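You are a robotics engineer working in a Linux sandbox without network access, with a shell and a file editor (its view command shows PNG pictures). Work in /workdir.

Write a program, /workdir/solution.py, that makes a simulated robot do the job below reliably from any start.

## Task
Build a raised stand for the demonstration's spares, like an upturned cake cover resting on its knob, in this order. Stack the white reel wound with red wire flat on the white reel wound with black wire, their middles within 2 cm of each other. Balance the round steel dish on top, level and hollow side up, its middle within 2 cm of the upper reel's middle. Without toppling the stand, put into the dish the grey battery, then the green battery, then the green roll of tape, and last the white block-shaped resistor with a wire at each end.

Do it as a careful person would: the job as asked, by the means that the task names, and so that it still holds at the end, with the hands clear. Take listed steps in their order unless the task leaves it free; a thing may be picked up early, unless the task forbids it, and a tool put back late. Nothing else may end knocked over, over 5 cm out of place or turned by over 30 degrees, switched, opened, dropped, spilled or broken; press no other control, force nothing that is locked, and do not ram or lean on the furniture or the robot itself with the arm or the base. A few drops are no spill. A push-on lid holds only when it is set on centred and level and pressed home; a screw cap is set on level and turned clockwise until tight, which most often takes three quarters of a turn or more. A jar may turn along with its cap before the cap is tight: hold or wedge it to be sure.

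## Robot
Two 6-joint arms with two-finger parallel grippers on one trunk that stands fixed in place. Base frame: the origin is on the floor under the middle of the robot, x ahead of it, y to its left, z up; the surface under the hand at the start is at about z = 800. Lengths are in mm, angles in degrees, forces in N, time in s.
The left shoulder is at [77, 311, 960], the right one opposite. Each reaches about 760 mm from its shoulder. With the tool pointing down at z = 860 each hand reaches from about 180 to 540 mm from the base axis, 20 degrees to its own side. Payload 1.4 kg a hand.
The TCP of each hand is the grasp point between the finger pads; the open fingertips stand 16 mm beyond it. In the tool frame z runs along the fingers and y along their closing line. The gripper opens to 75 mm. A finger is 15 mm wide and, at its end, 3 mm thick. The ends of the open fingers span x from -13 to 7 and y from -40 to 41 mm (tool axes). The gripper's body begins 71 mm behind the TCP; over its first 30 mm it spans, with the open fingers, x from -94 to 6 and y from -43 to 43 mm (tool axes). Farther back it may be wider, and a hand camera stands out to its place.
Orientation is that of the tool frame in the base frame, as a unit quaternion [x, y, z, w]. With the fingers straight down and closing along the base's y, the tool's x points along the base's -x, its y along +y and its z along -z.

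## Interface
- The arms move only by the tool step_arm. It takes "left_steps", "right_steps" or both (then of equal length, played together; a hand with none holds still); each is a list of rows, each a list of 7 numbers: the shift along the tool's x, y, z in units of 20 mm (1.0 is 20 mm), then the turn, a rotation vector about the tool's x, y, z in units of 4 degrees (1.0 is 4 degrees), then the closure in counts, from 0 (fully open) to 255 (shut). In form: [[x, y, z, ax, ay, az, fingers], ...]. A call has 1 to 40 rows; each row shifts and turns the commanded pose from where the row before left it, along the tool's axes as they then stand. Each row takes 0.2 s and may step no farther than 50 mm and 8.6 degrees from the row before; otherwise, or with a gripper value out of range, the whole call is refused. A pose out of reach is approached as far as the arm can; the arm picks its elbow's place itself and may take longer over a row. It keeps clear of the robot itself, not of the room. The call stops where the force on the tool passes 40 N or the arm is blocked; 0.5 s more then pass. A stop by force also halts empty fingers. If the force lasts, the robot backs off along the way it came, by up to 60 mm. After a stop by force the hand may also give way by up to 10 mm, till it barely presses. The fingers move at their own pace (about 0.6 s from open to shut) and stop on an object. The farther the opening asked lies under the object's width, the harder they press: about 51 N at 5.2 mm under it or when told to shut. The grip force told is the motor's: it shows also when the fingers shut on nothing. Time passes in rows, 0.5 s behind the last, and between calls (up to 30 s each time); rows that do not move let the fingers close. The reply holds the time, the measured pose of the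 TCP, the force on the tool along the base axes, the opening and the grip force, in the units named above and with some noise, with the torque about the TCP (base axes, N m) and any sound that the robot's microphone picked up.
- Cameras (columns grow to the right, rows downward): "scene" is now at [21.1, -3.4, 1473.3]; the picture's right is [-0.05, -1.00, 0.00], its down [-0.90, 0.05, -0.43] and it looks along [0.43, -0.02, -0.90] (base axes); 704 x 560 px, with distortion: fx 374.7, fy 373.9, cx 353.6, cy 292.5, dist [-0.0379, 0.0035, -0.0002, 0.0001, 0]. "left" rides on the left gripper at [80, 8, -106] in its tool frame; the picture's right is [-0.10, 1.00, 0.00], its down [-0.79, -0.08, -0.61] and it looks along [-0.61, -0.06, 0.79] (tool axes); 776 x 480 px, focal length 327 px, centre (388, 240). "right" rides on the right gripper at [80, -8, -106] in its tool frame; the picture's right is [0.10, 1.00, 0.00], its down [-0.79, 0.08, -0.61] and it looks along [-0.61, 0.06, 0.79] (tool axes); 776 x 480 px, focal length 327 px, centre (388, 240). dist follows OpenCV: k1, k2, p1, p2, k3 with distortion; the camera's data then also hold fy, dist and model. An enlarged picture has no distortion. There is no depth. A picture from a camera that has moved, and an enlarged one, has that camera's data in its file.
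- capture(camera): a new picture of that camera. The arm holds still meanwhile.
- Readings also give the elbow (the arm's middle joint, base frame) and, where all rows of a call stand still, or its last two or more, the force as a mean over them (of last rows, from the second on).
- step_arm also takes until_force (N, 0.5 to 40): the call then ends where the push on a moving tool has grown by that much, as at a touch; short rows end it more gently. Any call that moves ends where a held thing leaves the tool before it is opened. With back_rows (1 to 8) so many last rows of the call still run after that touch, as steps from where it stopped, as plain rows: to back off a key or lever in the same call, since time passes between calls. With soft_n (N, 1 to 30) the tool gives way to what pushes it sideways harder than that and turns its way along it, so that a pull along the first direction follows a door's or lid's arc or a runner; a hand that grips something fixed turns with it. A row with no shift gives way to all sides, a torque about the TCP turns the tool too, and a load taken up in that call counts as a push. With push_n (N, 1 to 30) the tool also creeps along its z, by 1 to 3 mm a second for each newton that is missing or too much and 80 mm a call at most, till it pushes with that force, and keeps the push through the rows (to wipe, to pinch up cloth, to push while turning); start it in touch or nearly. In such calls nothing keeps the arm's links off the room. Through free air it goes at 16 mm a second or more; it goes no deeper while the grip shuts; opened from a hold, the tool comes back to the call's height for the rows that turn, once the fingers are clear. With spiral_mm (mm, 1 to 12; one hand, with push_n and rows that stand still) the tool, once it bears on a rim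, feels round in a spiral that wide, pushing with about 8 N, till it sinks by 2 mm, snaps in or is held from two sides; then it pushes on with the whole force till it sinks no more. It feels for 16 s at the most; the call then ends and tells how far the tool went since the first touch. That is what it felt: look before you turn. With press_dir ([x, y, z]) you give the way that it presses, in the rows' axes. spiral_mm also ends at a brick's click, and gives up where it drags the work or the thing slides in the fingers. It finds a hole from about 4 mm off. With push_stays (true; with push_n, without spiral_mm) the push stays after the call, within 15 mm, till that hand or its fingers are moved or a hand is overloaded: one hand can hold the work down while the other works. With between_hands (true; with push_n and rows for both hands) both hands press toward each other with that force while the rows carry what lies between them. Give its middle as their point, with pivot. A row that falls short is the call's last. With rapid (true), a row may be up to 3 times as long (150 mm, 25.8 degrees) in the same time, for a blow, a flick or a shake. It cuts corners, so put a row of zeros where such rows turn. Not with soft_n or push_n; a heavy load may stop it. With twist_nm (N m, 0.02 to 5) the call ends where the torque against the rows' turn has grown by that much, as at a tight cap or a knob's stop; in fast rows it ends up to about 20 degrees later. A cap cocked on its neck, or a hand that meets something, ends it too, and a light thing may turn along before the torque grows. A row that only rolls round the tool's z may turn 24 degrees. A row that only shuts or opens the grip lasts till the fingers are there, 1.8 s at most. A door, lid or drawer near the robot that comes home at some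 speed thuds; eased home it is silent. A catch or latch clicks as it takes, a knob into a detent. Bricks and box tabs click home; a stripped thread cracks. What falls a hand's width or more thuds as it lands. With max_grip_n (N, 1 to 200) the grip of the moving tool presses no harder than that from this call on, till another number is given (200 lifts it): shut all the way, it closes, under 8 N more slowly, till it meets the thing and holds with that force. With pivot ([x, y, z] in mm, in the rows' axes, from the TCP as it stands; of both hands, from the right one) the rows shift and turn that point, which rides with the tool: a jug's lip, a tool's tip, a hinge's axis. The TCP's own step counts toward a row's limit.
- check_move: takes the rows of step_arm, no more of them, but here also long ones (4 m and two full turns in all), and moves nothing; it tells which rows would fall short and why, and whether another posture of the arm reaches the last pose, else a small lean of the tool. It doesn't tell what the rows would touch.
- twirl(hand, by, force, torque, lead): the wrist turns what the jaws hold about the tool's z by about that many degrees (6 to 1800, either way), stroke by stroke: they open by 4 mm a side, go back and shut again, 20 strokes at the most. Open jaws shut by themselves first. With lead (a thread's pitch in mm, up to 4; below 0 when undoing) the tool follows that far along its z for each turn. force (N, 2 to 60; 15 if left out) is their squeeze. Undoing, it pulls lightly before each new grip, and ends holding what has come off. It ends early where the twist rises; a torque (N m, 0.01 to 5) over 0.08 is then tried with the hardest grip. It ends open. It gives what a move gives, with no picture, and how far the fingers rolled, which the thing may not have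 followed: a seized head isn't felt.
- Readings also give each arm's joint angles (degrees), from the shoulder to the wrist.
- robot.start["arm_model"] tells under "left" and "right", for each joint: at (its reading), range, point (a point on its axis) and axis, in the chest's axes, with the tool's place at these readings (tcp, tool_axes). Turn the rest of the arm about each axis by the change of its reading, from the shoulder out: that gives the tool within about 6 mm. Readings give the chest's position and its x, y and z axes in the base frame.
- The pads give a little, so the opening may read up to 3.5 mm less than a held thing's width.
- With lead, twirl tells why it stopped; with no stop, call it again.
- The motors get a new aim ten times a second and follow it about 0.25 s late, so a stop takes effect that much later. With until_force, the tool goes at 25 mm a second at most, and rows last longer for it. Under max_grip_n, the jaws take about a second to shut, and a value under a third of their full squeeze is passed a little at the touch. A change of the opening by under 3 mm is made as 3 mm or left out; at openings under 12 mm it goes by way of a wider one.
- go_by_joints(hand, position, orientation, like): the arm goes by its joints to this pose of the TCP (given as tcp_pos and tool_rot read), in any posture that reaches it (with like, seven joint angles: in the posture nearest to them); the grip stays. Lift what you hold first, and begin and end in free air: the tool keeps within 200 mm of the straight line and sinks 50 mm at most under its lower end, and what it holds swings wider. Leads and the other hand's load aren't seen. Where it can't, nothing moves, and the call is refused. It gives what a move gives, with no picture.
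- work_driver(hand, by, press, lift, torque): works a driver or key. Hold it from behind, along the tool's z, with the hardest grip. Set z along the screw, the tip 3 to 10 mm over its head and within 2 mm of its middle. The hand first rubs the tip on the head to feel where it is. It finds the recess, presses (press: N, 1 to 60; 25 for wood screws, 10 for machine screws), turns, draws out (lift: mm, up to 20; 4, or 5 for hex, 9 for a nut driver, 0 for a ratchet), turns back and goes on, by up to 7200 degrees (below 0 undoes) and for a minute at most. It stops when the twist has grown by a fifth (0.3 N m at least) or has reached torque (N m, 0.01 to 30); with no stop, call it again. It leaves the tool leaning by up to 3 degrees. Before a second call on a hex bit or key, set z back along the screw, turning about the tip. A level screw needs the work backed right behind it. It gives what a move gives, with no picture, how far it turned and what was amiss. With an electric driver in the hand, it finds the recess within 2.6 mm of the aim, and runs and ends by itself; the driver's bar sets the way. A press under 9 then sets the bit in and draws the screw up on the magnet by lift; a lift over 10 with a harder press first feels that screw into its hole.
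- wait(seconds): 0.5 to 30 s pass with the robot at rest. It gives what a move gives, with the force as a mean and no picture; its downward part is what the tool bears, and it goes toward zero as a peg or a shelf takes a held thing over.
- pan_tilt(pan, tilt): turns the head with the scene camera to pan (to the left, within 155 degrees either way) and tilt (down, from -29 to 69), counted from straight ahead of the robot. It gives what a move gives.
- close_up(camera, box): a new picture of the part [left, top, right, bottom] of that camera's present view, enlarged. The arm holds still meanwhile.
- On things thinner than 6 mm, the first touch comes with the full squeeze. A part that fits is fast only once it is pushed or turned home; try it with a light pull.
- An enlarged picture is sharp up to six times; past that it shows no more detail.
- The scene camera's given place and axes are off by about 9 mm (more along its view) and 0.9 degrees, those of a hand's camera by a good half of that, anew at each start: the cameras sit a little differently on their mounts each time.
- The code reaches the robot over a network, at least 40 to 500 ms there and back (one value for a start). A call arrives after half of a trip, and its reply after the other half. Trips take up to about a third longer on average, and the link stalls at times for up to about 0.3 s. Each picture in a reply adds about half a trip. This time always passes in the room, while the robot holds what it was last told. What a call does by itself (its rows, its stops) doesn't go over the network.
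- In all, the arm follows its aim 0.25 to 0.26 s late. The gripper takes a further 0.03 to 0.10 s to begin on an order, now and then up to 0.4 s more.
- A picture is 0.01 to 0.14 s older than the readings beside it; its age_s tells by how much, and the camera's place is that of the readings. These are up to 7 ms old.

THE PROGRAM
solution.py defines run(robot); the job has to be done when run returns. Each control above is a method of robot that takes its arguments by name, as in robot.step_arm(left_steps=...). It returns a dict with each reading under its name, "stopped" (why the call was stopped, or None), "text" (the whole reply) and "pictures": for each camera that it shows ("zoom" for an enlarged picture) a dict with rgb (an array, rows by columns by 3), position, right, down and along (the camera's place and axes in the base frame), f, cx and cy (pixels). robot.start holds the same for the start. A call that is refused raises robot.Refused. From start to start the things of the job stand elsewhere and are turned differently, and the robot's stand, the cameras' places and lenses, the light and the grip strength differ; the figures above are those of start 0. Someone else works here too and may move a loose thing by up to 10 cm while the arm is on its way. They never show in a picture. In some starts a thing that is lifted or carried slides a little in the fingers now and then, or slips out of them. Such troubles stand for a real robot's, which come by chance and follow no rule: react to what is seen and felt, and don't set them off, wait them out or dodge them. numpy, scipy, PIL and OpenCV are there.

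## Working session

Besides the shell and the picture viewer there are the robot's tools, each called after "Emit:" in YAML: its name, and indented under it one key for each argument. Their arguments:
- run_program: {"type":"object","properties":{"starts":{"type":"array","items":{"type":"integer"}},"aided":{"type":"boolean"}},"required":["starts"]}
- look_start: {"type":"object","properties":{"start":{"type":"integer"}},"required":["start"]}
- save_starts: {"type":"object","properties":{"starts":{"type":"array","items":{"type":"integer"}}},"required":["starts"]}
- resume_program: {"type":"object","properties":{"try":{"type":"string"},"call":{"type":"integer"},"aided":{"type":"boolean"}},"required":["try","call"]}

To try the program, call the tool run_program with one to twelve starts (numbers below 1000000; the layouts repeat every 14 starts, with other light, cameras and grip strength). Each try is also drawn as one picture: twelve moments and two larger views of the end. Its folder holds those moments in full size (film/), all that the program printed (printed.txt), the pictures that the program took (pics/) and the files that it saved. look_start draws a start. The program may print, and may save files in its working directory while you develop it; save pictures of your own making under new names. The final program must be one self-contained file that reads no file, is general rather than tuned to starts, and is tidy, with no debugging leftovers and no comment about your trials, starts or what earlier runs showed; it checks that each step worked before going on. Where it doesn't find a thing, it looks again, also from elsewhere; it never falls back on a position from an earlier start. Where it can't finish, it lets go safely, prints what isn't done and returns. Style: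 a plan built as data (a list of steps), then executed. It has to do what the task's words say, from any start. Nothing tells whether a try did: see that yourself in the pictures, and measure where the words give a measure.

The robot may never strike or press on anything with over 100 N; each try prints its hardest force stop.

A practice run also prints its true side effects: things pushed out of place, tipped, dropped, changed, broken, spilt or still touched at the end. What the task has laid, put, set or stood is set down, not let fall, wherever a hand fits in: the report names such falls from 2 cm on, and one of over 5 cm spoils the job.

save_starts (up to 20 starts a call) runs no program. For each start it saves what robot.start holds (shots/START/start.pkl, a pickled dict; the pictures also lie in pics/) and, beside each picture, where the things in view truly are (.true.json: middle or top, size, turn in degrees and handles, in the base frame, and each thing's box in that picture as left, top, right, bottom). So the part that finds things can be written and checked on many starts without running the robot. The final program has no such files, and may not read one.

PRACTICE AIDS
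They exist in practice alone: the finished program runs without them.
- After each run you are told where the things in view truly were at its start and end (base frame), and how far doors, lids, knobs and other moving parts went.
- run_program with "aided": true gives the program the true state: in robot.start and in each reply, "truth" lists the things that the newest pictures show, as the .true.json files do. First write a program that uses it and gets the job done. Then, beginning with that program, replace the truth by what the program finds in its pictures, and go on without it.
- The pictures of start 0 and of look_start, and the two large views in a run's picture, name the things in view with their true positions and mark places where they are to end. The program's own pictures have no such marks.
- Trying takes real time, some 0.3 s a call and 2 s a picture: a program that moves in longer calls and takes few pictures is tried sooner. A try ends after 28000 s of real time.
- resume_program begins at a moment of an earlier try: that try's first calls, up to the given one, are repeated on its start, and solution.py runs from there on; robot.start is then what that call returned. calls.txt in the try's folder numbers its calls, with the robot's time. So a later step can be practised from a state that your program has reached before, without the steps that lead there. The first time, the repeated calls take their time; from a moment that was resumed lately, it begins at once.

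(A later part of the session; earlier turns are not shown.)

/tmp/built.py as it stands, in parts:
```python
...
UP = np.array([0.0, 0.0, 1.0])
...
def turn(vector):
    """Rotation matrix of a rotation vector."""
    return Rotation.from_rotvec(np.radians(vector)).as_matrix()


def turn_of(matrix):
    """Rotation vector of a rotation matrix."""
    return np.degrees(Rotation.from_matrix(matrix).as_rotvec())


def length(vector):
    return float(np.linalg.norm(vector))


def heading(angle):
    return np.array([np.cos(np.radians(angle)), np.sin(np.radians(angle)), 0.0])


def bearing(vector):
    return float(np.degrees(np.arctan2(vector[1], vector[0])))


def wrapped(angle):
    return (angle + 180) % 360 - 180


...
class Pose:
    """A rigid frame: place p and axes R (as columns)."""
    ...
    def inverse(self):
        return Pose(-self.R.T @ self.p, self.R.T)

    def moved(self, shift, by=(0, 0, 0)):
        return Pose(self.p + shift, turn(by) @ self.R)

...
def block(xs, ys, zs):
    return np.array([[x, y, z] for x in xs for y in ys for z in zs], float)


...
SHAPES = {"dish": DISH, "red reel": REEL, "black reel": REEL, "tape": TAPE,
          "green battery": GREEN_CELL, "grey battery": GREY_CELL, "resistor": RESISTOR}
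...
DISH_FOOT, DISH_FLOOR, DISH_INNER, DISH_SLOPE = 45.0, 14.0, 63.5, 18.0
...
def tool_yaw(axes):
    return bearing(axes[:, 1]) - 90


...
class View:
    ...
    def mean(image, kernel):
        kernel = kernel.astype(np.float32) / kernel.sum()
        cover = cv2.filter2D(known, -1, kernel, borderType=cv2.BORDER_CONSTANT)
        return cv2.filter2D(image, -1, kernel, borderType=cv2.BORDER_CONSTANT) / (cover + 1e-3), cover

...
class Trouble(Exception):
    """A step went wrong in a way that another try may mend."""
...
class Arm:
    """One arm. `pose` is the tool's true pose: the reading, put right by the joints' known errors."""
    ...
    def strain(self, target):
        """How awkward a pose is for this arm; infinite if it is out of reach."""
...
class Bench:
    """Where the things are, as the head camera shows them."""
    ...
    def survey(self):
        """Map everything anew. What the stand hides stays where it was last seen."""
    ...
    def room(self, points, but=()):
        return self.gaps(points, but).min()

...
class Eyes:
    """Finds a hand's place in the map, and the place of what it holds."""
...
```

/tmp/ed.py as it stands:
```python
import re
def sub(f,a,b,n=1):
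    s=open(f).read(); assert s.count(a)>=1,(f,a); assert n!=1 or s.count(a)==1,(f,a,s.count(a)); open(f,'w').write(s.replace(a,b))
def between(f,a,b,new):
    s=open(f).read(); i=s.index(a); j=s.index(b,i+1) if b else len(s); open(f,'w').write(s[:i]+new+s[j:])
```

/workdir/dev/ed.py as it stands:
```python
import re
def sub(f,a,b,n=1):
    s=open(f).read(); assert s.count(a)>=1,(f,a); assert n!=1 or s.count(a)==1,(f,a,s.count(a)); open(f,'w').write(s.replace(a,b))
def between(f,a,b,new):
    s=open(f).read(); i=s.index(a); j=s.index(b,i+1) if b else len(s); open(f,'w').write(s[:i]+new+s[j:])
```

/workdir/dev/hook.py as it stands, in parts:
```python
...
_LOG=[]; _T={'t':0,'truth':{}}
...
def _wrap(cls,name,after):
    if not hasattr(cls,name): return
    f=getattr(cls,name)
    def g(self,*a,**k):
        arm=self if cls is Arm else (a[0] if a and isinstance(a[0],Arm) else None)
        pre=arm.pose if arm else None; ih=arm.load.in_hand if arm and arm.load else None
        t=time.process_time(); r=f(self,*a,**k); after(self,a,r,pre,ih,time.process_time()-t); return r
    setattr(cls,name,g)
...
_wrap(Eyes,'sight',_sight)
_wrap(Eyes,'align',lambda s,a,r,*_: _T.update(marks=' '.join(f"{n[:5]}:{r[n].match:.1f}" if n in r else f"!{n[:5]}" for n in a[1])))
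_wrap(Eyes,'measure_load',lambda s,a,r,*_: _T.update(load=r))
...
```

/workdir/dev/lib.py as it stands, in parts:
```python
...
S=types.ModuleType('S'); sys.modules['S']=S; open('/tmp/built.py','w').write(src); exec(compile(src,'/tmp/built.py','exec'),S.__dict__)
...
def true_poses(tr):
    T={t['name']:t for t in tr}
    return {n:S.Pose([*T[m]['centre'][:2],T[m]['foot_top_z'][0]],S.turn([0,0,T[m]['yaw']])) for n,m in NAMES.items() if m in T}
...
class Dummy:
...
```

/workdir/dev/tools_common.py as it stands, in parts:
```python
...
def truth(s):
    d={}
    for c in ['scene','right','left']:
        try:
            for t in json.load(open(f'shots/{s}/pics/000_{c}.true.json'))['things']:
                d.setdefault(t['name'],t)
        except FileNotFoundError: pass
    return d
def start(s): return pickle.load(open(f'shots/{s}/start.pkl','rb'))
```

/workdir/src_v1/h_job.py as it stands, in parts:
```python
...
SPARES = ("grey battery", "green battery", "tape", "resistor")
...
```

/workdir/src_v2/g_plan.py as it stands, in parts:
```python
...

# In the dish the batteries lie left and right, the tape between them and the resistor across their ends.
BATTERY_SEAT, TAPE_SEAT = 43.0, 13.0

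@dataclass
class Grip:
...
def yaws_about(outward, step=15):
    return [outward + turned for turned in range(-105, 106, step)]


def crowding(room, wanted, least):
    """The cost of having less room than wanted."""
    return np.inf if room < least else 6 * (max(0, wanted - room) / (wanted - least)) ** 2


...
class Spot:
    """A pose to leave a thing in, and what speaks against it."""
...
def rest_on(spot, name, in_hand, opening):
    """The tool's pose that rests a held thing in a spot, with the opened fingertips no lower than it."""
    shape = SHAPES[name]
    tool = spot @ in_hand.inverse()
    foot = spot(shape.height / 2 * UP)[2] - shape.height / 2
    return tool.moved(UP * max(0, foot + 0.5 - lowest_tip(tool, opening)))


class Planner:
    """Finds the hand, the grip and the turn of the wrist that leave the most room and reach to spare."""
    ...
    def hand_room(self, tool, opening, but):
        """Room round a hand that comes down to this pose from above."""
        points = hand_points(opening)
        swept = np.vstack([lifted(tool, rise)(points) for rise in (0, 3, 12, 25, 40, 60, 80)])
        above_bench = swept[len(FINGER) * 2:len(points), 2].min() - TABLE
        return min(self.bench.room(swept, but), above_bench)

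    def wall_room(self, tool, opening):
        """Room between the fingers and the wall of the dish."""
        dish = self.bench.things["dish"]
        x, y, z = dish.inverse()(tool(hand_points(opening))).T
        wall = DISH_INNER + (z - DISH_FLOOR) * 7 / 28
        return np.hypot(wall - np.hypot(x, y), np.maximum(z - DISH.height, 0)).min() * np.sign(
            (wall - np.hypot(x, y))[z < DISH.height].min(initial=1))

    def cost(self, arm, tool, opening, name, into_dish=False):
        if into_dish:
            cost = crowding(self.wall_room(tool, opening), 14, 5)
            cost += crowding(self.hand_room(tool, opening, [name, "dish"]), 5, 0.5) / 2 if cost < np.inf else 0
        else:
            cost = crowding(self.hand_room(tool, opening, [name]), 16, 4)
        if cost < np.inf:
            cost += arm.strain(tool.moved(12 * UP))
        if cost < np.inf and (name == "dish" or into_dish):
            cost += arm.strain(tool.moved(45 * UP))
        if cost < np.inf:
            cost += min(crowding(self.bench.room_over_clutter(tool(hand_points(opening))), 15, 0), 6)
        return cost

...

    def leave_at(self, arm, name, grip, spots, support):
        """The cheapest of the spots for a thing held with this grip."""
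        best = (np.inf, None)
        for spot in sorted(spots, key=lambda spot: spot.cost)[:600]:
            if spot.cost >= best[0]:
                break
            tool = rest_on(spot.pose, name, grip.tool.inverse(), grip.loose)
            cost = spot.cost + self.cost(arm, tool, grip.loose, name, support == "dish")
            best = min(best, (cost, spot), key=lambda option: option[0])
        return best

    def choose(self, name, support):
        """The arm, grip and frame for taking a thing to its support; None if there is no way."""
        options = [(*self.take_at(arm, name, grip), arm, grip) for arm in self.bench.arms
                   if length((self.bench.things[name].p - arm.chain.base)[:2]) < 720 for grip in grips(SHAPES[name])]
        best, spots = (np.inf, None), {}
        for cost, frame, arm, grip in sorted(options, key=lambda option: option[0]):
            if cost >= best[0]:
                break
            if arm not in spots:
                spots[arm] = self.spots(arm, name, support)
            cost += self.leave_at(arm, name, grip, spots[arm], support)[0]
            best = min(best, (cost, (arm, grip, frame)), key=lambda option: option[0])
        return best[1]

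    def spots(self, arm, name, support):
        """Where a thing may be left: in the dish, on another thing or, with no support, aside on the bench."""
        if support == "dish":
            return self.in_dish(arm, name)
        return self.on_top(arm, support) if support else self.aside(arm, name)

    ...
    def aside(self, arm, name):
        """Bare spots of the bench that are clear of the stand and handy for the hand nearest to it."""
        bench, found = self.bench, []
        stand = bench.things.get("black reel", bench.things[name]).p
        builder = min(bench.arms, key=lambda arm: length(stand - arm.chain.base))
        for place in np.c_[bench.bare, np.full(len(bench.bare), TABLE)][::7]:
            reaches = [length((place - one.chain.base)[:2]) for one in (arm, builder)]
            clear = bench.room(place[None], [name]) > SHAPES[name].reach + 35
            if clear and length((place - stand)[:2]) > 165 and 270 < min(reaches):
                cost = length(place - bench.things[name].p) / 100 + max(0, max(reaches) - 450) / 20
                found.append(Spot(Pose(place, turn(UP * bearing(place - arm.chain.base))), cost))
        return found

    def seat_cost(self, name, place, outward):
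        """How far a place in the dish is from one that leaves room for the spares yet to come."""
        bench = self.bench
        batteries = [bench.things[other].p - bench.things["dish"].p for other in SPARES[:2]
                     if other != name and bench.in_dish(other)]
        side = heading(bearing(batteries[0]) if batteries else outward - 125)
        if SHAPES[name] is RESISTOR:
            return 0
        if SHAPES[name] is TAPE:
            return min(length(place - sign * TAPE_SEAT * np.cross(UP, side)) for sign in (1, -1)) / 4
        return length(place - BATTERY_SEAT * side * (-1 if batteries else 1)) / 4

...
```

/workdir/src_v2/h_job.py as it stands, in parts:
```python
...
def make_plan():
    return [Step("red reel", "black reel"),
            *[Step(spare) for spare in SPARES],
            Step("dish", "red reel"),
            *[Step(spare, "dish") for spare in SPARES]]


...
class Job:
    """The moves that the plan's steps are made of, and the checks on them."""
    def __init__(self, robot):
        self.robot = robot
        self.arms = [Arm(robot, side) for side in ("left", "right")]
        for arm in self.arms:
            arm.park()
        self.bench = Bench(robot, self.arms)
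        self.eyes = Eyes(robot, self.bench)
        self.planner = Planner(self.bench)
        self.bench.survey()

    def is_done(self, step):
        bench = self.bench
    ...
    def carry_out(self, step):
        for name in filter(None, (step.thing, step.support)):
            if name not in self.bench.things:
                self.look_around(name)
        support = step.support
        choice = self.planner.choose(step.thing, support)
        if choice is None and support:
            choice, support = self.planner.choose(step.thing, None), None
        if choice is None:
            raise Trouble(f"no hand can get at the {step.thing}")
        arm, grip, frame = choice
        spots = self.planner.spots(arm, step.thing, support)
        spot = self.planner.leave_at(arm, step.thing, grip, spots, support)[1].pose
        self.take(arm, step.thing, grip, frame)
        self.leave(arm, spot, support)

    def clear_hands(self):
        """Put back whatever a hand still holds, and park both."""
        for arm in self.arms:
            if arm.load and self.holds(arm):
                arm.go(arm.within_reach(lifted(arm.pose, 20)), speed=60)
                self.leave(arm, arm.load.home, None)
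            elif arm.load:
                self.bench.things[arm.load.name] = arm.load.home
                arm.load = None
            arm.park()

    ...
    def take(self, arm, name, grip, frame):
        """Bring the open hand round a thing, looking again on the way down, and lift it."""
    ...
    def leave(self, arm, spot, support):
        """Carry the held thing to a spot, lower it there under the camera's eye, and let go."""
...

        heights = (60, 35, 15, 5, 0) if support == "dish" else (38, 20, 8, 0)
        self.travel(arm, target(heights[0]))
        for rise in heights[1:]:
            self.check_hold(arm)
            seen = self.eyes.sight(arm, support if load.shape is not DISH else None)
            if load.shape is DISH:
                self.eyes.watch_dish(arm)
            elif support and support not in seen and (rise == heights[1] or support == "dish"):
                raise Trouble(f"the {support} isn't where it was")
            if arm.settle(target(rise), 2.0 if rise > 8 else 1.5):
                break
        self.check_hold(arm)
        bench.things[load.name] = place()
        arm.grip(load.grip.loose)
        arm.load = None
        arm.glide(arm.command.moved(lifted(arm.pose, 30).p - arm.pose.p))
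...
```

```bash
cd /workdir && cat > /tmp/e3.py <<'E'
from ed import *
f='src/g_plan.py'
between(f,'# In the dish the batteries','@dataclass','''# Seats on the dish's floor, as (ahead, across, yaw): the batteries side by side, the tape opposite
# them and the resistor across their near ends.
OUTER_SEAT, INNER_SEAT, TAPE_SEAT, RESISTOR_SEAT = (7, 38, 0), (7, 17, 0), (6, -26, 90), (-35, 0, 90)


''')
between(f,'    def leave_at(','    def choose(','''    def leave_at(self, arm, name, grip, spots, support, limit=np.inf):
        """The cheapest of the spots for a thing held with this grip, if any costs less than the limit."""
        best = (limit, None)
        for spot in sorted(spots, key=lambda spot: spot.cost):
            if spot.cost >= best[0]:
                break
            tool = rest_on(spot.pose, name, grip.tool.inverse(), grip.loose)
            cost = spot.cost + self.cost(arm, tool, grip.loose, name, support == "dish")
            best = min(best, (cost, spot), key=lambda option: option[0])
        return best

''')
sub(f,'''            cost += self.leave_at(arm, name, grip, spots[arm], support)[0]
            best = min(best, (cost, (arm, grip, frame)), key=lambda option: option[0])
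        return best[1]''','''            further, spot = self.leave_at(arm, name, grip, spots[arm], support, best[0] - cost)
            if spot:
                best = (cost + further, (arm, grip, frame, spot.pose))
        return best[1]''')
sub(f,'"""The arm, grip and frame for taking a thing to its support; None if there is no way."""','"""The arm, grip, frame and spot for taking a thing to its support; None if there is no way."""')
sub(f,'''            return self.in_dish(arm, name)
''','''            return self.in_dish(arm, name) + self.on_pile(arm, name)
''')
sub(f,'''        return found

    def seat_cost''','''        return sorted(found, key=lambda spot: spot.cost)[:200]

    def seat_cost''')
between(f,'    def seat_cost(',None,'''    def seats(self, arm, name):
        """Where a spare would best lie, so as to leave room for those yet to come."""
        bench, dish = self.bench, self.bench.things["dish"]
        outward = bearing(dish.p - arm.chain.base)
        laid = [bench.things[other] for other in SPARES[:2] if other != name and bench.in_dish(other)]
        if laid:
            yaw = outward + wrapped(2 * (laid[0].yaw - outward)) / 2
            layouts = [(yaw, np.sign((laid[0].p - dish.p) @ heading(yaw + 90)))]
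        else:
            layouts = [(outward + turned, side) for turned in (-45, -30, 30, 45) for side in (1, -1)]
        ahead, across, turned = {"tape": TAPE_SEAT, "resistor": RESISTOR_SEAT}.get(name, INNER_SEAT if laid else OUTER_SEAT)
        return [Pose(dish.p + turn(UP * yaw) @ (ahead, side * across, DISH_FLOOR), turn(UP * (yaw + turned)))
                for yaw, side in layouts]

    def in_dish(self, arm, name):
        """Free spots on the dish's floor, the nearer to a seat the better."""
        bench, shape, found = self.bench, SHAPES[name], []
        dish, skin, axis = bench.things["dish"], shape.skin, Pose(shape.height / 2 * UP)
        steps = np.array([0, 2, -2, 4, -4, 7, -7, 12, -12, 20, -20, 30, -30, 45, -45, 60, -60])
        for seat in self.seats(arm, name):
            for shift in block(steps, steps, (0,)):
                for turned in (0, -15, 15, -30, 30, -60, 60, 90) if shape.round else (0, -8, 8):
                    pose = Pose(seat(shift), seat.R @ turn(UP * turned))
                    points = pose(skin)
                    cost = crowding(DISH_INNER - np.hypot(*(points - dish.p)[:, :2].T).max(), 8, 3) / 2
                    if cost < np.inf:
                        cost += crowding(bench.room(points, but=[name, "dish"]), 6, 1) / 2
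                    if cost < np.inf:
                        found.append(Spot(pose, cost + np.sqrt(length(shift)) + (0 if shape.round else abs(turned) / 8)))
        rolls = (0, -10, 10) if name in SPARES[:2] else (0,)
        return [Spot(spot.pose @ axis @ Pose(R=turn((roll, 0, flip))) @ axis.inverse(), spot.cost + abs(roll) / 20)
                for spot in sorted(found, key=lambda spot: spot.cost)[:60] for roll in rolls for flip in (0, 180)]

    def on_pile(self, arm, name):
        """Spots on top of the tallest things in the dish, for when its floor is too full."""
        bench, dish = self.bench, self.bench.things["dish"]
        tops = [bench.things[other].p + SHAPES[other].height * UP for other in SPARES if bench.in_dish(other)]
        if not tops:
            return []
        offset = np.mean([top for top in tops if top[2] > np.max(tops, 0)[2] - 2], 0) - dish.p
        offset[:2] *= min(1, (DISH_INNER - 5 - SHAPES[name].reach) / length(offset[:2]))
        return [Spot(Pose(dish.p + offset, turn(UP * yaw)), 10 + 3 * abs(np.cos(np.radians(yaw - bearing(offset)))))
                for yaw in yaws_about(bearing(dish.p - arm.chain.base))]
''')
sub(f,'turn((roll, 0, flip))','turn(UP * flip) @ turn((roll, 0, 0))')
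sub(f,'wall = DISH_INNER + (z - DISH_FLOOR) * 7 / 28','wall = DISH_INNER + (z - DISH_FLOOR) / 4')
sub(f,'crowding(self.wall_room(tool, opening), 14, 5)','crowding(self.wall_room(tool, opening), 13, 5)')
f='src/h_job.py'
between(f,'        support = step.support\n','    def clear_hands','''        support = step.support
        choice = self.planner.choose(step.thing, support)
        if choice is None and support and step.thing not in self.relayed:
            self.relayed.add(step.thing)
            choice, support = self.planner.choose(step.thing, None), None
        if choice is None:
            raise Trouble(f"no hand can get at the {step.thing}")
        arm, grip, frame, spot = choice
        self.take(arm, step.thing, grip, frame)
        self.leave(arm, spot, support)

''')
sub(f,'''        self.bench.survey()

    def is_done''','''        self.relayed = set()
        self.bench.survey()

    def is_done''')
sub(f,'''(rise == heights[1] or support == "dish")''','''(rise == heights[1] or support == "dish" and rise > 8)''')
E
./py /tmp/e3.py; cat > dev/plan_test.py <<'E'
from lib import *
from tools_common import *
import time
def ax(R): t=S.turn_of(S.turn(-S.UP*S.tool_yaw(R))@R@S.DOWN); return f"y{S.wrapped(S.tool_yaw(R)):4.0f} l{-t[1]:3.0f} s{t[0]:3.0f}"
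for s in map(int,sys.argv[1:]):
    st=start(s); arms=[S.Arm(Dummy(st),side) for side in('left','right')]
    b=S.Bench.__new__(S.Bench); b.arms=arms; b.things=true_poses(truth(s).values()); b.clutter=np.zeros((0,2)); b.carried=set()
    g=S.block(np.arange(330,520,5),np.arange(-450,450,5),(0,))[:,:2]; b.bare=g
    P=S.Planner(b); job=S.Job.__new__(S.Job); job.bench=b; job.planner=P; job.arms=arms
    print('start',s,'stand',b.things['black reel'].p, 'missing',set(S.SHAPES)-set(b.things))
    for step in S.make_plan():
        if step.thing not in b.things or job.is_done(step): continue
        t=time.process_time(); c=P.choose(step.thing,step.support); dt=time.process_time()-t
        if not c: print('   NONE',step); continue
        arm,grip,frame,spot=c; n=step.thing
        tool=S.rest_on(spot,n,grip.tool.inverse(),grip.loose)
        o=f"   {n:14s}>{str(step.support):10s} {arm.side:5s} take {ax((frame@grip.tool).R)} room {P.hand_room(frame@grip.tool,grip.wide,[n]):3.0f} strain {arm.strain((frame@grip.tool).moved(12*S.UP)):.1f}| leave {ax(tool.R)} strain {arm.strain(tool.moved(45*S.UP)):.1f} {dt:.1f}s"
        if step.support=='dish':
            d=b.things['dish']; pts=spot(S.SHAPES[n].skin)
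            o+=f" at {spot.p-d.p} wall {P.wall_room(tool,grip.loose):.0f} fing {P.hand_room(tool,grip.loose,[n,'dish']):.0f} thing {b.room(pts,[n,'dish']):.0f} twall {S.DISH_INNER-np.hypot(*(pts-d.p)[:,:2].T).max():.0f}"
        print(o)
        mid=spot(S.SHAPES[n].height/2*S.UP)
        b.things[n]=S.Pose(mid-S.SHAPES[n].height/2*S.UP,S.turn([0,0,spot.yaw]))
E
(./py dev/plan_test.py 0 1 2 3 4 5 6 > /tmp/a.txt &  ./py dev/plan_test.py 7 8 9 10 11 12 13 > /tmp/b.txt; wait); cat /tmp/a.txt /tmp/b.txt | grep -v "reel  *>\|dish  *>"
```

```text
start 0 stand [454.   7. 800.] missing {'grey battery'}
   green battery >dish       right take y -44 l 22 s -0 room  64 strain 0.4| leave y   8 l 22 s -0 strain 0.1 0.6s at [ 12.17 -36.67  14.  ] wall 12 fing 16 thing 15 twall 8
   tape          >dish       right take y  81 l 28 s  0 room  14 strain 0.8| leave y  68 l 28 s -0 strain 0.2 0.5s at [ 2.36 26.58 14.  ] wall 12 fing 20 thing 14 twall 6
   resistor      >dish       right take y -11 l 28 s -0 room  50 strain 0.2| leave y  98 l 28 s  0 strain 0.7 0.2s at [-34.67  -4.83  14.  ] wall 13 fing 4 thing 5 twall 6
start 1 stand [430. -30. 800.] missing set()
   resistor      >None       right take y  83 l 22 s  0 room  20 strain 0.5| leave y  24 l 22 s -0 strain 0.0 0.5s
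   grey battery  >dish       right take y  80 l 22 s  0 room  61 strain 1.3| leave y  66 l 22 s  0 strain 0.1 0.6s at [-31.91  21.79  14.  ] wall 12 fing 16 thing 15 twall 8
   green battery >dish       right take y -80 l 22 s -0 room  64 strain 0.9| leave y  66 l 22 s  0 strain 0.2 0.9s at [-9.05 11.66 14.  ] wall 35 fing 3 thing 11 twall 26
   tape          >dish       right take y -52 l 10 s -0 room  12 strain 1.1| leave y  -9 l 10 s  0 strain 2.9 0.7s at [25.39 -6.87 14.  ] wall 9 fing 15 thing 1 twall 6
   resistor      >dish       right take y  24 l 22 s -0 room  22 strain 0.0| leave y -24 l 22 s  0 strain 0.7 0.2s at [-14.17 -32.    14.  ] wall 15 fing 2 thing 3 twall 6
start 2 stand [398.  -4. 800.] missing set()
   grey battery  >dish       right take y -62 l 22 s -0 room  56 strain 0.8| leave y  71 l 22 s  0 strain 0.1 0.8s at [-33.71  18.88  14.  ] wall 12 fing 16 thing 15 twall 8
   green battery >dish       right take y -76 l 22 s -0 room  51 strain 1.2| leave y  71 l 22 s  0 strain 0.2 0.9s at [-10.05  10.82  14.  ] wall 35 fing 3 thing 11 twall 26
   tape          >dish       right take y  22 l 22 s -0 room  15 strain 0.0| leave y  -4 l 22 s -0 strain 0.4 0.7s at [26.55 -2.7  14.  ] wall 15 fing 14 thing 1 twall 6
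   resistor      >dish       right take y  19 l 40 s  0 room   9 strain 0.1| leave y  86 l 40 s  0 strain 0.5 0.2s at [13.43 -1.37 33.  ] wall 36 fing 2 thing 0 twall 16
start 3 stand [438.  35. 800.] missing set()
   tape          >None       left  take y -47 l 28 s -0 room  14 strain 0.8| leave y  -1 l 28 s -0 strain 0.0 1.2s
   grey battery  >dish       right take y  54 l 22 s -0 room  64 strain 0.6| leave y  72 l 22 s  0 strain 0.1 0.7s at [-33.83  18.67  14.  ] wall 12 fing 16 thing 15 twall 8
   green battery >dish       left  take y -51 l 22 s  0 room  22 strain 0.0| leave y-108 l 22 s  0 strain 1.1 5.0s at [-14.55  -2.52  14.  ] wall 35 fing 3 thing 11 twall 26
   tape          >dish       left  take y  -1 l 22 s -0 room  68 strain 0.0| leave y -33 l 22 s -0 strain 0.0 0.4s at [ 22.76 -13.92  14.  ] wall 15 fing 14 thing 1 twall 6
   resistor      >dish       right take y  47 l 34 s  0 room  16 strain 0.0| leave y  57 l 34 s -0 strain 0.1 0.2s at [11.52 -7.04 33.  ] wall 40 fing 2 thing 0 twall 16
start 4 stand [406. -73. 800.] missing set()
   grey battery  >None       right take y  15 l 22 s -0 room  16 strain 0.0| leave y   9 l 22 s  0 strain 0.0 0.4s
   grey battery  >dish       right take y   9 l 22 s  0 room  50 strain 0.0| leave y  63 l 22 s -0 strain 0.1 0.8s at [-30.79  23.34  14.  ] wall 12 fing 16 thing 15 twall 8
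   green battery >dish       right take y -95 l 22 s -0 room  61 strain 1.6| leave y  63 l 22 s -0 strain 0.2 0.8s at [-8.46 12.1  14.  ] wall 35 fing 3 thing 11 twall 26
   tape          >dish       right take y  14 l 22 s -0 room  24 strain 0.0| leave y -12 l 22 s -0 strain 0.4 0.7s at [25.92 -6.33 14.  ] wall 15 fing 14 thing 1 twall 6
   resistor      >dish       right take y -39 l 28 s -0 room  50 strain 0.6| leave y -27 l 28 s -0 strain 0.8 0.2s at [-15.74 -31.26  14.  ] wall 13 fing 4 thing 5 twall 6
start 5 stand [406. -65. 800.] missing set()
   grey battery  >dish       right take y  27 l 22 s -0 room  43 strain 0.1| leave y   4 l 22 s -0 strain 0.1 0.8s at [  9.73 -37.39  14.  ] wall 12 fing 16 thing 15 twall 8
   green battery >dish       right take y -83 l 22 s  0 room  57 strain 1.3| leave y   4 l 22 s -0 strain 0.2 1.1s at [  7.92 -12.46  14.  ] wall 35 fing 3 thing 11 twall 26
   tape          >dish       right take y  92 l 34 s -0 room  14 strain 1.4| leave y  79 l 34 s -0 strain 0.4 0.5s at [ 4.1  26.37 14.  ] wall 17 fing 11 thing 1 twall 6
   resistor      >dish       right take y  65 l 28 s -0 room  12 strain 0.4| leave y  94 l 28 s -0 strain 0.8 0.1s at [-34.91  -2.53  14.  ] wall 13 fing 4 thing 5 twall 6
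start 6 stand [387. -94. 800.] missing set()
   resistor      >None       right take y   5 l 22 s  0 room  49 strain 0.0| leave y   9 l 22 s -0 strain 0.0 0.3s
   grey battery  >dish       right take y  30 l 22 s  0 room  52 strain 0.5| leave y  62 l 22 s  0 strain 0.1 0.6s at [-30.37  23.89  14.  ] wall 12 fing 16 thing 15 twall 8
   green battery >dish       right take y -60 l 22 s -0 room  55 strain 0.5| leave y  62 l 22 s  0 strain 0.2 0.8s at [-8.24 12.25 14.  ] wall 35 fing 3 thing 11 twall 26
   tape          >dish       right take y -61 l 10 s -0 room  20 strain 1.1| leave y -13 l 10 s -0 strain 0.3 0.5s at [25.8 -6.8 14. ] wall 10 fing 15 thing 1 twall 6
   resistor      >dish       right take y   9 l 28 s -0 room  41 strain 0.0| leave y -28 l 28 s -0 strain 0.8 0.2s at [-16.3  -30.97  14.  ] wall 13 fing 4 thing 5 twall 6
start 7 stand [391.  14. 800.] missing set()
   resistor      >None       left  take y -35 l 22 s -0 room  54 strain 0.1| leave y  -4 l 22 s  0 strain 0.0 0.5s
   grey battery  >dish       right take y -57 l 22 s -0 room  35 strain 1.1| leave y  13 l 22 s -0 strain 0.1 0.6s at [ 15.68 -35.32  14.  ] wall 12 fing 16 thing 15 twall 8
   green battery >dish       right take y  91 l 22 s  0 room  64 strain 1.7| leave y  13 l 22 s -0 strain 0.2 0.8s at [  9.84 -11.01  14.  ] wall 35 fing 3 thing 11 twall 26
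   tape          >dish       right take y  21 l 22 s  0 room  38 strain 0.0| leave y  88 l 22 s -0 strain 0.4 0.8s at [-0.23 26.68 14.  ] wall 15 fing 14 thing 1 twall 6
   resistor      >dish       left  take y  -4 l 10 s  0 room  72 strain 0.0| leave y -77 l 10 s -0 strain 0.2 0.4s at [-35.98  -8.64  14.  ] wall 15 fing 2 thing 7 twall 5
start 8 stand [402. -25. 800.] missing set()
   resistor      >None       right take y  72 l 22 s -0 room  38 strain 0.3| leave y   0 l 22 s -0 strain 0.0 0.7s
   grey battery  >dish       right take y -17 l 22 s  0 room  33 strain 0.2| leave y   9 l 22 s -0 strain 0.1 0.8s at [ 12.74 -36.48  14.  ] wall 12 fing 16 thing 15 twall 8
   green battery >dish       right take y  87 l 22 s  0 room  30 strain 1.7| leave y   9 l 22 s -0 strain 0.2 1.1s at [  8.91 -11.77  14.  ] wall 35 fing 3 thing 11 twall 26
   tape          >dish       right take y  18 l 22 s -0 room  29 strain 0.0| leave y  84 l 22 s -0 strain 0.4 0.8s at [ 1.94 26.61 14.  ] wall 15 fing 14 thing 1 twall 6
   resistor      >dish       right take y   0 l 28 s -0 room  50 strain 0.0| leave y  99 l 28 s -0 strain 0.7 0.2s at [-34.59  -5.37  14.  ] wall 13 fing 4 thing 5 twall 6
start 9 stand [459. -34. 800.] missing set()
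   grey battery  >dish       right take y  52 l 22 s -0 room  22 strain 0.4| leave y  64 l 22 s  0 strain 0.1 0.8s at [-30.96  23.11  14.  ] wall 12 fing 16 thing 15 twall 8
   green battery >dish       right take y  35 l 22 s -0 room  41 strain 0.1| leave y  64 l 22 s  0 strain 0.2 1.1s at [-8.55 12.04 14.  ] wall 35 fing 3 thing 11 twall 26
   tape          >dish       right take y  94 l 34 s  0 room  16 strain 1.4| leave y -11 l 34 s -0 strain 0.4 0.6s at [25.97 -6.14 14.  ] wall 17 fing 11 thing 1 twall 6
   resistor      >dish       right take y -35 l 28 s -0 room  38 strain 1.0| leave y -26 l 28 s -0 strain 0.7 0.3s at [-15.51 -31.38  14.  ] wall 13 fing 4 thing 5 twall 6
start 10 stand [417.  29. 800.] missing set()
   resistor      >None       left  take y  16 l 22 s  0 room  16 strain 0.8| leave y  -5 l 22 s  0 strain 0.0 0.6s
   grey battery  >dish       right take y  87 l 22 s  0 room  64 strain 1.5| leave y  73 l 22 s  0 strain 0.1 0.7s at [-34.19  18.01  14.  ] wall 12 fing 16 thing 15 twall 8
   green battery >dish       right take y -54 l 22 s -0 room  17 strain 1.4| leave y  73 l 22 s  0 strain 0.2 3.1s at [-10.32  10.56  14.  ] wall 35 fing 3 thing 11 twall 26
   tape          >dish       right take y  25 l 28 s  0 room  16 strain 0.0| leave y  13 l 28 s -0 strain 0.2 0.9s at [26.61 -2.02 14.  ] wall 12 fing 4 thing 1 twall 6
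   resistor      >dish       left  take y  -5 l 22 s  0 room  64 strain 0.0| leave y -82 l 22 s  0 strain 0.4 0.3s at [13.46 -1.02 33.  ] wall 44 fing 2 thing 0 twall 14
start 11 stand [388.   3. 800.] missing set()
   grey battery  >dish       right take y -73 l 22 s -0 room  64 strain 0.9| leave y  73 l 22 s  0 strain 0.1 0.7s at [-34.21  17.97  14.  ] wall 12 fing 16 thing 15 twall 8
   green battery >dish       right take y -59 l 22 s -0 room  64 strain 1.1| leave y  73 l 22 s  0 strain 0.2 1.1s at [-10.34  10.54  14.  ] wall 35 fing 3 thing 11 twall 26
   tape          >dish       right take y  28 l 22 s -0 room  14 strain 0.0| leave y  -2 l 22 s  0 strain 0.4 0.7s at [26.61 -1.99 14.  ] wall 15 fing 14 thing 1 twall 6
   resistor      >dish       right take y  41 l 28 s  0 room  11 strain 0.0| leave y -17 l 28 s  0 strain 0.7 0.1s at [-10.39 -33.42  14.  ] wall 13 fing 4 thing 5 twall 6
start 12 stand [366. -50. 800.] missing {'grey battery'}
   green battery >dish       right take y  46 l 34 s  0 room  11 strain 0.1| leave y  69 l 34 s 10 strain 0.1 0.7s at [-34.19  20.44  14.11] wall 13 fing 14 thing 14 twall 7
   tape          >dish       right take y   7 l 22 s -0 room  59 strain 0.0| leave y  -6 l 22 s -0 strain 0.4 0.8s at [26.44 -3.6  14.  ] wall 15 fing 23 thing 14 twall 6
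   resistor      >dish       right take y  58 l 28 s  0 room  50 strain 0.6| leave y -21 l 28 s -0 strain 0.8 0.2s at [-12.4  -32.73  14.  ] wall 13 fing 4 thing 5 twall 6
start 13 stand [483. -22. 800.] missing set()
   tape          >None       right take y  20 l 22 s  0 room  36 strain 0.0| leave y  14 l 22 s -0 strain 0.0 0.9s
   resistor      >None       right take y  96 l 22 s  0 room  17 strain 0.9| leave y  25 l 22 s -0 strain 0.0 0.3s
   grey battery  >dish       right take y -26 l 22 s -0 room  45 strain 0.6| leave y   3 l 22 s -0 strain 0.2 0.6s at [  9.18 -37.53  14.  ] wall 12 fing 16 thing 15 twall 8
   green battery >dish       right take y  33 l 28 s -0 room  50 strain 0.3| leave y   3 l 28 s -0 strain 0.2 2.1s at [  7.74 -12.57  14.  ] wall 32 fing 3 thing 11 twall 26
   tape          >dish       right take y  14 l 28 s -0 room  32 strain 0.0| leave y  63 l 28 s  0 strain 0.5 1.1s at [ 4.49 26.3  14.  ] wall 12 fing 4 thing 1 twall 6
   resistor      >dish       right take y  25 l 28 s -0 room  32 strain 0.0| leave y  93 l 28 s  0 strain 0.7 0.1s at [-34.94  -2.02  14.  ] wall 13 fing 4 thing 5 twall 6
```

```bash
cd /workdir && cat > /tmp/e4.py <<'E'
from ed import *
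f='src/g_plan.py'
sub(f,'(7, 38, 0), (7, 17, 0), (6, -26, 90)','(7, 38.5, 0), (7, 17, 0), (6, -25.5, 90)')
sub(f,'''            cost += crowding(self.hand_room(tool, opening, [name, "dish"]), 5, 0.5) / 2 if cost < np.inf else 0
''','''            if cost < np.inf:
                cost += crowding(self.hand_room(tool, 2 * SHAPES[name].half[1], [name, "dish"]), 4, 0.5) / 3
''')
E
./py /tmp/e4.py; sed -i "s/fing {P.hand_room(tool,grip.loose/fing {P.hand_room(tool,grip.width/" dev/plan_test.py; (./py dev/plan_test.py 0 1 2 3 4 5 6 > /tmp/a.txt &  ./py dev/plan_test.py 7 8 9 10 11 12 13 > /tmp/b.txt; wait); cat /tmp/a.txt /tmp/b.txt | grep -v "reel  *>\|dish  *>\|None\|grey" | cut -c1-9,30-36,74-200
```

```text
   green right t.4| leave y   8 l 22 s -0 strain 0.1 0.6s at [ 12.24 -37.17  14.  ] wall 12 fing 16 thing 15 twall 8
   tape  right t.8| leave y  68 l 28 s -0 strain 0.2 0.5s at [ 2.43 26.08 14.  ] wall 12 fing 19 thing 14 twall 6
   resistright t.2| leave y  98 l 22 s  0 strain 0.7 0.1s at [-34.67  -4.83  14.  ] wall 15 fing 4 thing 5 twall 6
start 1 s] missi
   green right t.9| leave y  66 l 22 s  0 strain 0.2 0.2s at [-12.71  13.28  14.  ] wall 31 fing 2 thing 7 twall 24
   tape  right t.1| leave y  -9 l 10 s  0 strain 3.0 0.6s at [25.75 -4.84 14.  ] wall 10 fing 19 thing 4 twall 6
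   resistright t.0| leave y -24 l 22 s  0 strain 0.7 0.1s at [-14.17 -32.    14.  ] wall 15 fing 4 thing 5 twall 6
start 2 s] missi
   green right t.2| leave y  71 l 22 s  0 strain 0.2 0.2s at [-13.84  12.11  14.  ] wall 31 fing 2 thing 7 twall 24
   tape  right t.0| leave y  -4 l 22 s -0 strain 0.4 0.7s at [26.07 -2.54 14.  ] wall 15 fing 17 thing 5 twall 6
   resistright t.1| leave y  86 l 40 s  0 strain 0.5 0.2s at [13.44 -1.31 33.  ] wall 36 fing 2 thing 0 twall 16
start 3 s] missi
   green left  t.0| leave y-108 l 22 s  0 strain 1.1 1.2s at [-18.34  -1.26  14.  ] wall 31 fing 2 thing 7 twall 24
   tape  left  t.0| leave y -33 l 22 s -0 strain 0.0 0.4s at [ 22.29 -13.77  14.  ] wall 15 fing 17 thing 4 twall 6
   resistleft  t.2| leave y -18 l 10 s  0 strain 0.4 0.2s at [11.08 33.2  14.  ] wall 17 fing 2 thing 3 twall 6
start 4 s] missi
   green right t.6| leave y  63 l 22 s -0 strain 0.2 0.2s at [-12.04  13.9   14.  ] wall 31 fing 3 thing 8 twall 24
   tape  right t.0| leave y -12 l 22 s -0 strain 0.4 0.7s at [25.47 -6.11 14.  ] wall 15 fing 17 thing 5 twall 6
   resistright t.6| leave y -27 l 22 s -0 strain 0.7 0.2s at [-15.74 -31.26  14.  ] wall 15 fing 4 thing 5 twall 6
start 5 s] missi
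   green right t.3| leave y   4 l 22 s -0 strain 0.2 0.3s at [  8.21 -16.45  14.  ] wall 31 fing 3 thing 8 twall 24
   tape  right t.4| leave y  64 l 34 s  0 strain 0.2 0.5s at [ 4.14 25.87 14.  ] wall 13 fing 7 thing 4 twall 6
   resistright t.4| leave y  94 l 28 s -0 strain 0.8 0.1s at [-34.91  -2.53  14.  ] wall 13 fing 5 thing 5 twall 6
start 6 s] missi
   green right t.5| leave y  62 l 22 s  0 strain 0.2 0.2s at [-11.78  14.11  14.  ] wall 31 fing 2 thing 8 twall 23
   tape  right t.9| leave y   2 l 28 s -0 strain 0.2 0.5s at [25.36 -6.57 14.  ] wall 12 fing 8 thing 4 twall 6
   resistright t.0| leave y -28 l 22 s -0 strain 0.7 0.2s at [-16.3  -30.97  14.  ] wall 15 fing 4 thing 5 twall 6
start 7 s] missi
   green right t.7| leave y  13 l 22 s -0 strain 0.2 0.2s at [ 10.77 -14.9   14.  ] wall 31 fing 2 thing 8 twall 23
   tape  right t.0| leave y  88 l 22 s -0 strain 0.4 0.6s at [-0.12 26.2  14.  ] wall 15 fing 17 thing 4 twall 6
   resistleft  t.0| leave y -77 l 16 s -0 strain 0.2 0.1s at [-34.03  -8.17  14.  ] wall 16 fing 2 thing 5 twall 6
start 8 s] missi
   green right t.7| leave y   9 l 22 s -0 strain 0.2 0.3s at [  9.52 -15.73  14.  ] wall 31 fing 2 thing 7 twall 24
   tape  right t.0| leave y  84 l 22 s -0 strain 0.4 0.7s at [ 2.02 26.12 14.  ] wall 15 fing 17 thing 5 twall 6
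   resistright t.0| leave y  99 l 22 s -0 strain 0.7 0.2s at [-34.59  -5.37  14.  ] wall 15 fing 4 thing 5 twall 6
start 9 s] missi
   green right t.1| leave y  64 l 22 s  0 strain 0.2 0.3s at [-12.14  13.81  14.  ] wall 31 fing 2 thing 7 twall 24
   tape  right t.4| leave y   4 l 34 s -0 strain 0.2 0.7s at [25.52 -5.92 14.  ] wall 13 fing 7 thing 4 twall 6
   resistright t.9| leave y -26 l 22 s -0 strain 0.7 0.3s at [-15.51 -31.38  14.  ] wall 15 fing 4 thing 5 twall 6
start 10 .] miss
   green right t.4| leave y  73 l 22 s  0 strain 0.2 0.8s at [-14.14  11.75  14.  ] wall 31 fing 2 thing 8 twall 23
   tape  right t.0| leave y  13 l 28 s -0 strain 0.2 0.7s at [26.13 -1.87 14.  ] wall 12 fing 8 thing 5 twall 6
   resistleft  t.0| leave y -82 l 22 s  0 strain 0.4 0.3s at [13.47 -0.96 33.  ] wall 44 fing 2 thing 0 twall 14
start 11 .] miss
   green right t.1| leave y  73 l 22 s  0 strain 0.2 0.3s at [-14.16  11.73  14.  ] wall 31 fing 2 thing 7 twall 24
   tape  right t.0| leave y  -2 l 22 s  0 strain 0.4 0.7s at [26.13 -1.84 14.  ] wall 15 fing 17 thing 4 twall 6
   resistright t.0| leave y -17 l 28 s  0 strain 0.7 0.1s at [-10.39 -33.42  14.  ] wall 13 fing 5 thing 5 twall 6
   green right t.1| leave y  69 l 34 s 10 strain 0.1 0.6s at [-34.66  20.62  14.11] wall 12 fing 15 thing 14 twall 7
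   tape  right t.0| leave y  -6 l 22 s -0 strain 0.4 0.7s at [25.97 -3.43 14.  ] wall 15 fing 21 thing 14 twall 6
   resistright t.5| leave y -21 l 22 s -0 strain 0.7 0.1s at [-12.4  -32.73  14.  ] wall 15 fing 4 thing 5 twall 6
start 13 .] miss
   green right t.3| leave y   3 l 22 s -0 strain 0.6 0.2s at [  7.97 -16.57  14.  ] wall 31 fing 2 thing 7 twall 23
   tape  right t.0| leave y  63 l 28 s  0 strain 0.5 1.1s at [ 4.52 25.8  14.  ] wall 12 fing 8 thing 4 twall 6
   resistright t.0| leave y  93 l 22 s  0 strain 0.9 0.1s at [-34.94  -2.02  14.  ] wall 15 fing 4 thing 5 twall 6
```

```bash
cd /workdir && cat > /tmp/e5.py <<'E'
from ed import *
f='dev/hook.py'
sub(f,'''_wrap(Eyes,'align',lambda s,a,r,*_: _T.update(marks=' '.join(f"{n[:5]}:{r[n].match:.1f}" if n in r else f"!{n[:5]}" for n in a[1])))''',
'''def _al(s,a,r,*_):
    sc=sum(b.match*b.seen for b in r[1].values())
    if 'marks' not in _T or sc>_T['sc']: _T.update(sc=sc,marks=' '.join(f"{n[:5]}:{r[1][n].match:.1f}" if n in r[1] else f"!{n[:5]}" for n in a[2]))
_wrap(Eyes,'align',_al)
_sight0=Eyes.sight
def _s0(s,arm,wanted=None):
    pk=lambda p: None if p is None else (p.p.copy(),p.R.copy())
    _LOG.append(('state',{},dict(side=arm.side,wanted=wanted,mount=pk(arm.mount),mount_known=arm.mount_known,errors=arm.errors.copy(),reading=pk(arm.reading),joints=arm.joints.copy(),opening=arm.opening,sighted=pk(arm.sighted),load=arm.load and (arm.load.name,pk(arm.load.in_hand),pk(arm.load.as_taken)),things={n:pk(p) for n,p in s.bench.things.items()})))
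    return _sight0(s,arm,wanted)
Eyes.sight=_s0''')
E
./py /tmp/e5.py; ./build
```

```text
1556 solution.py
```

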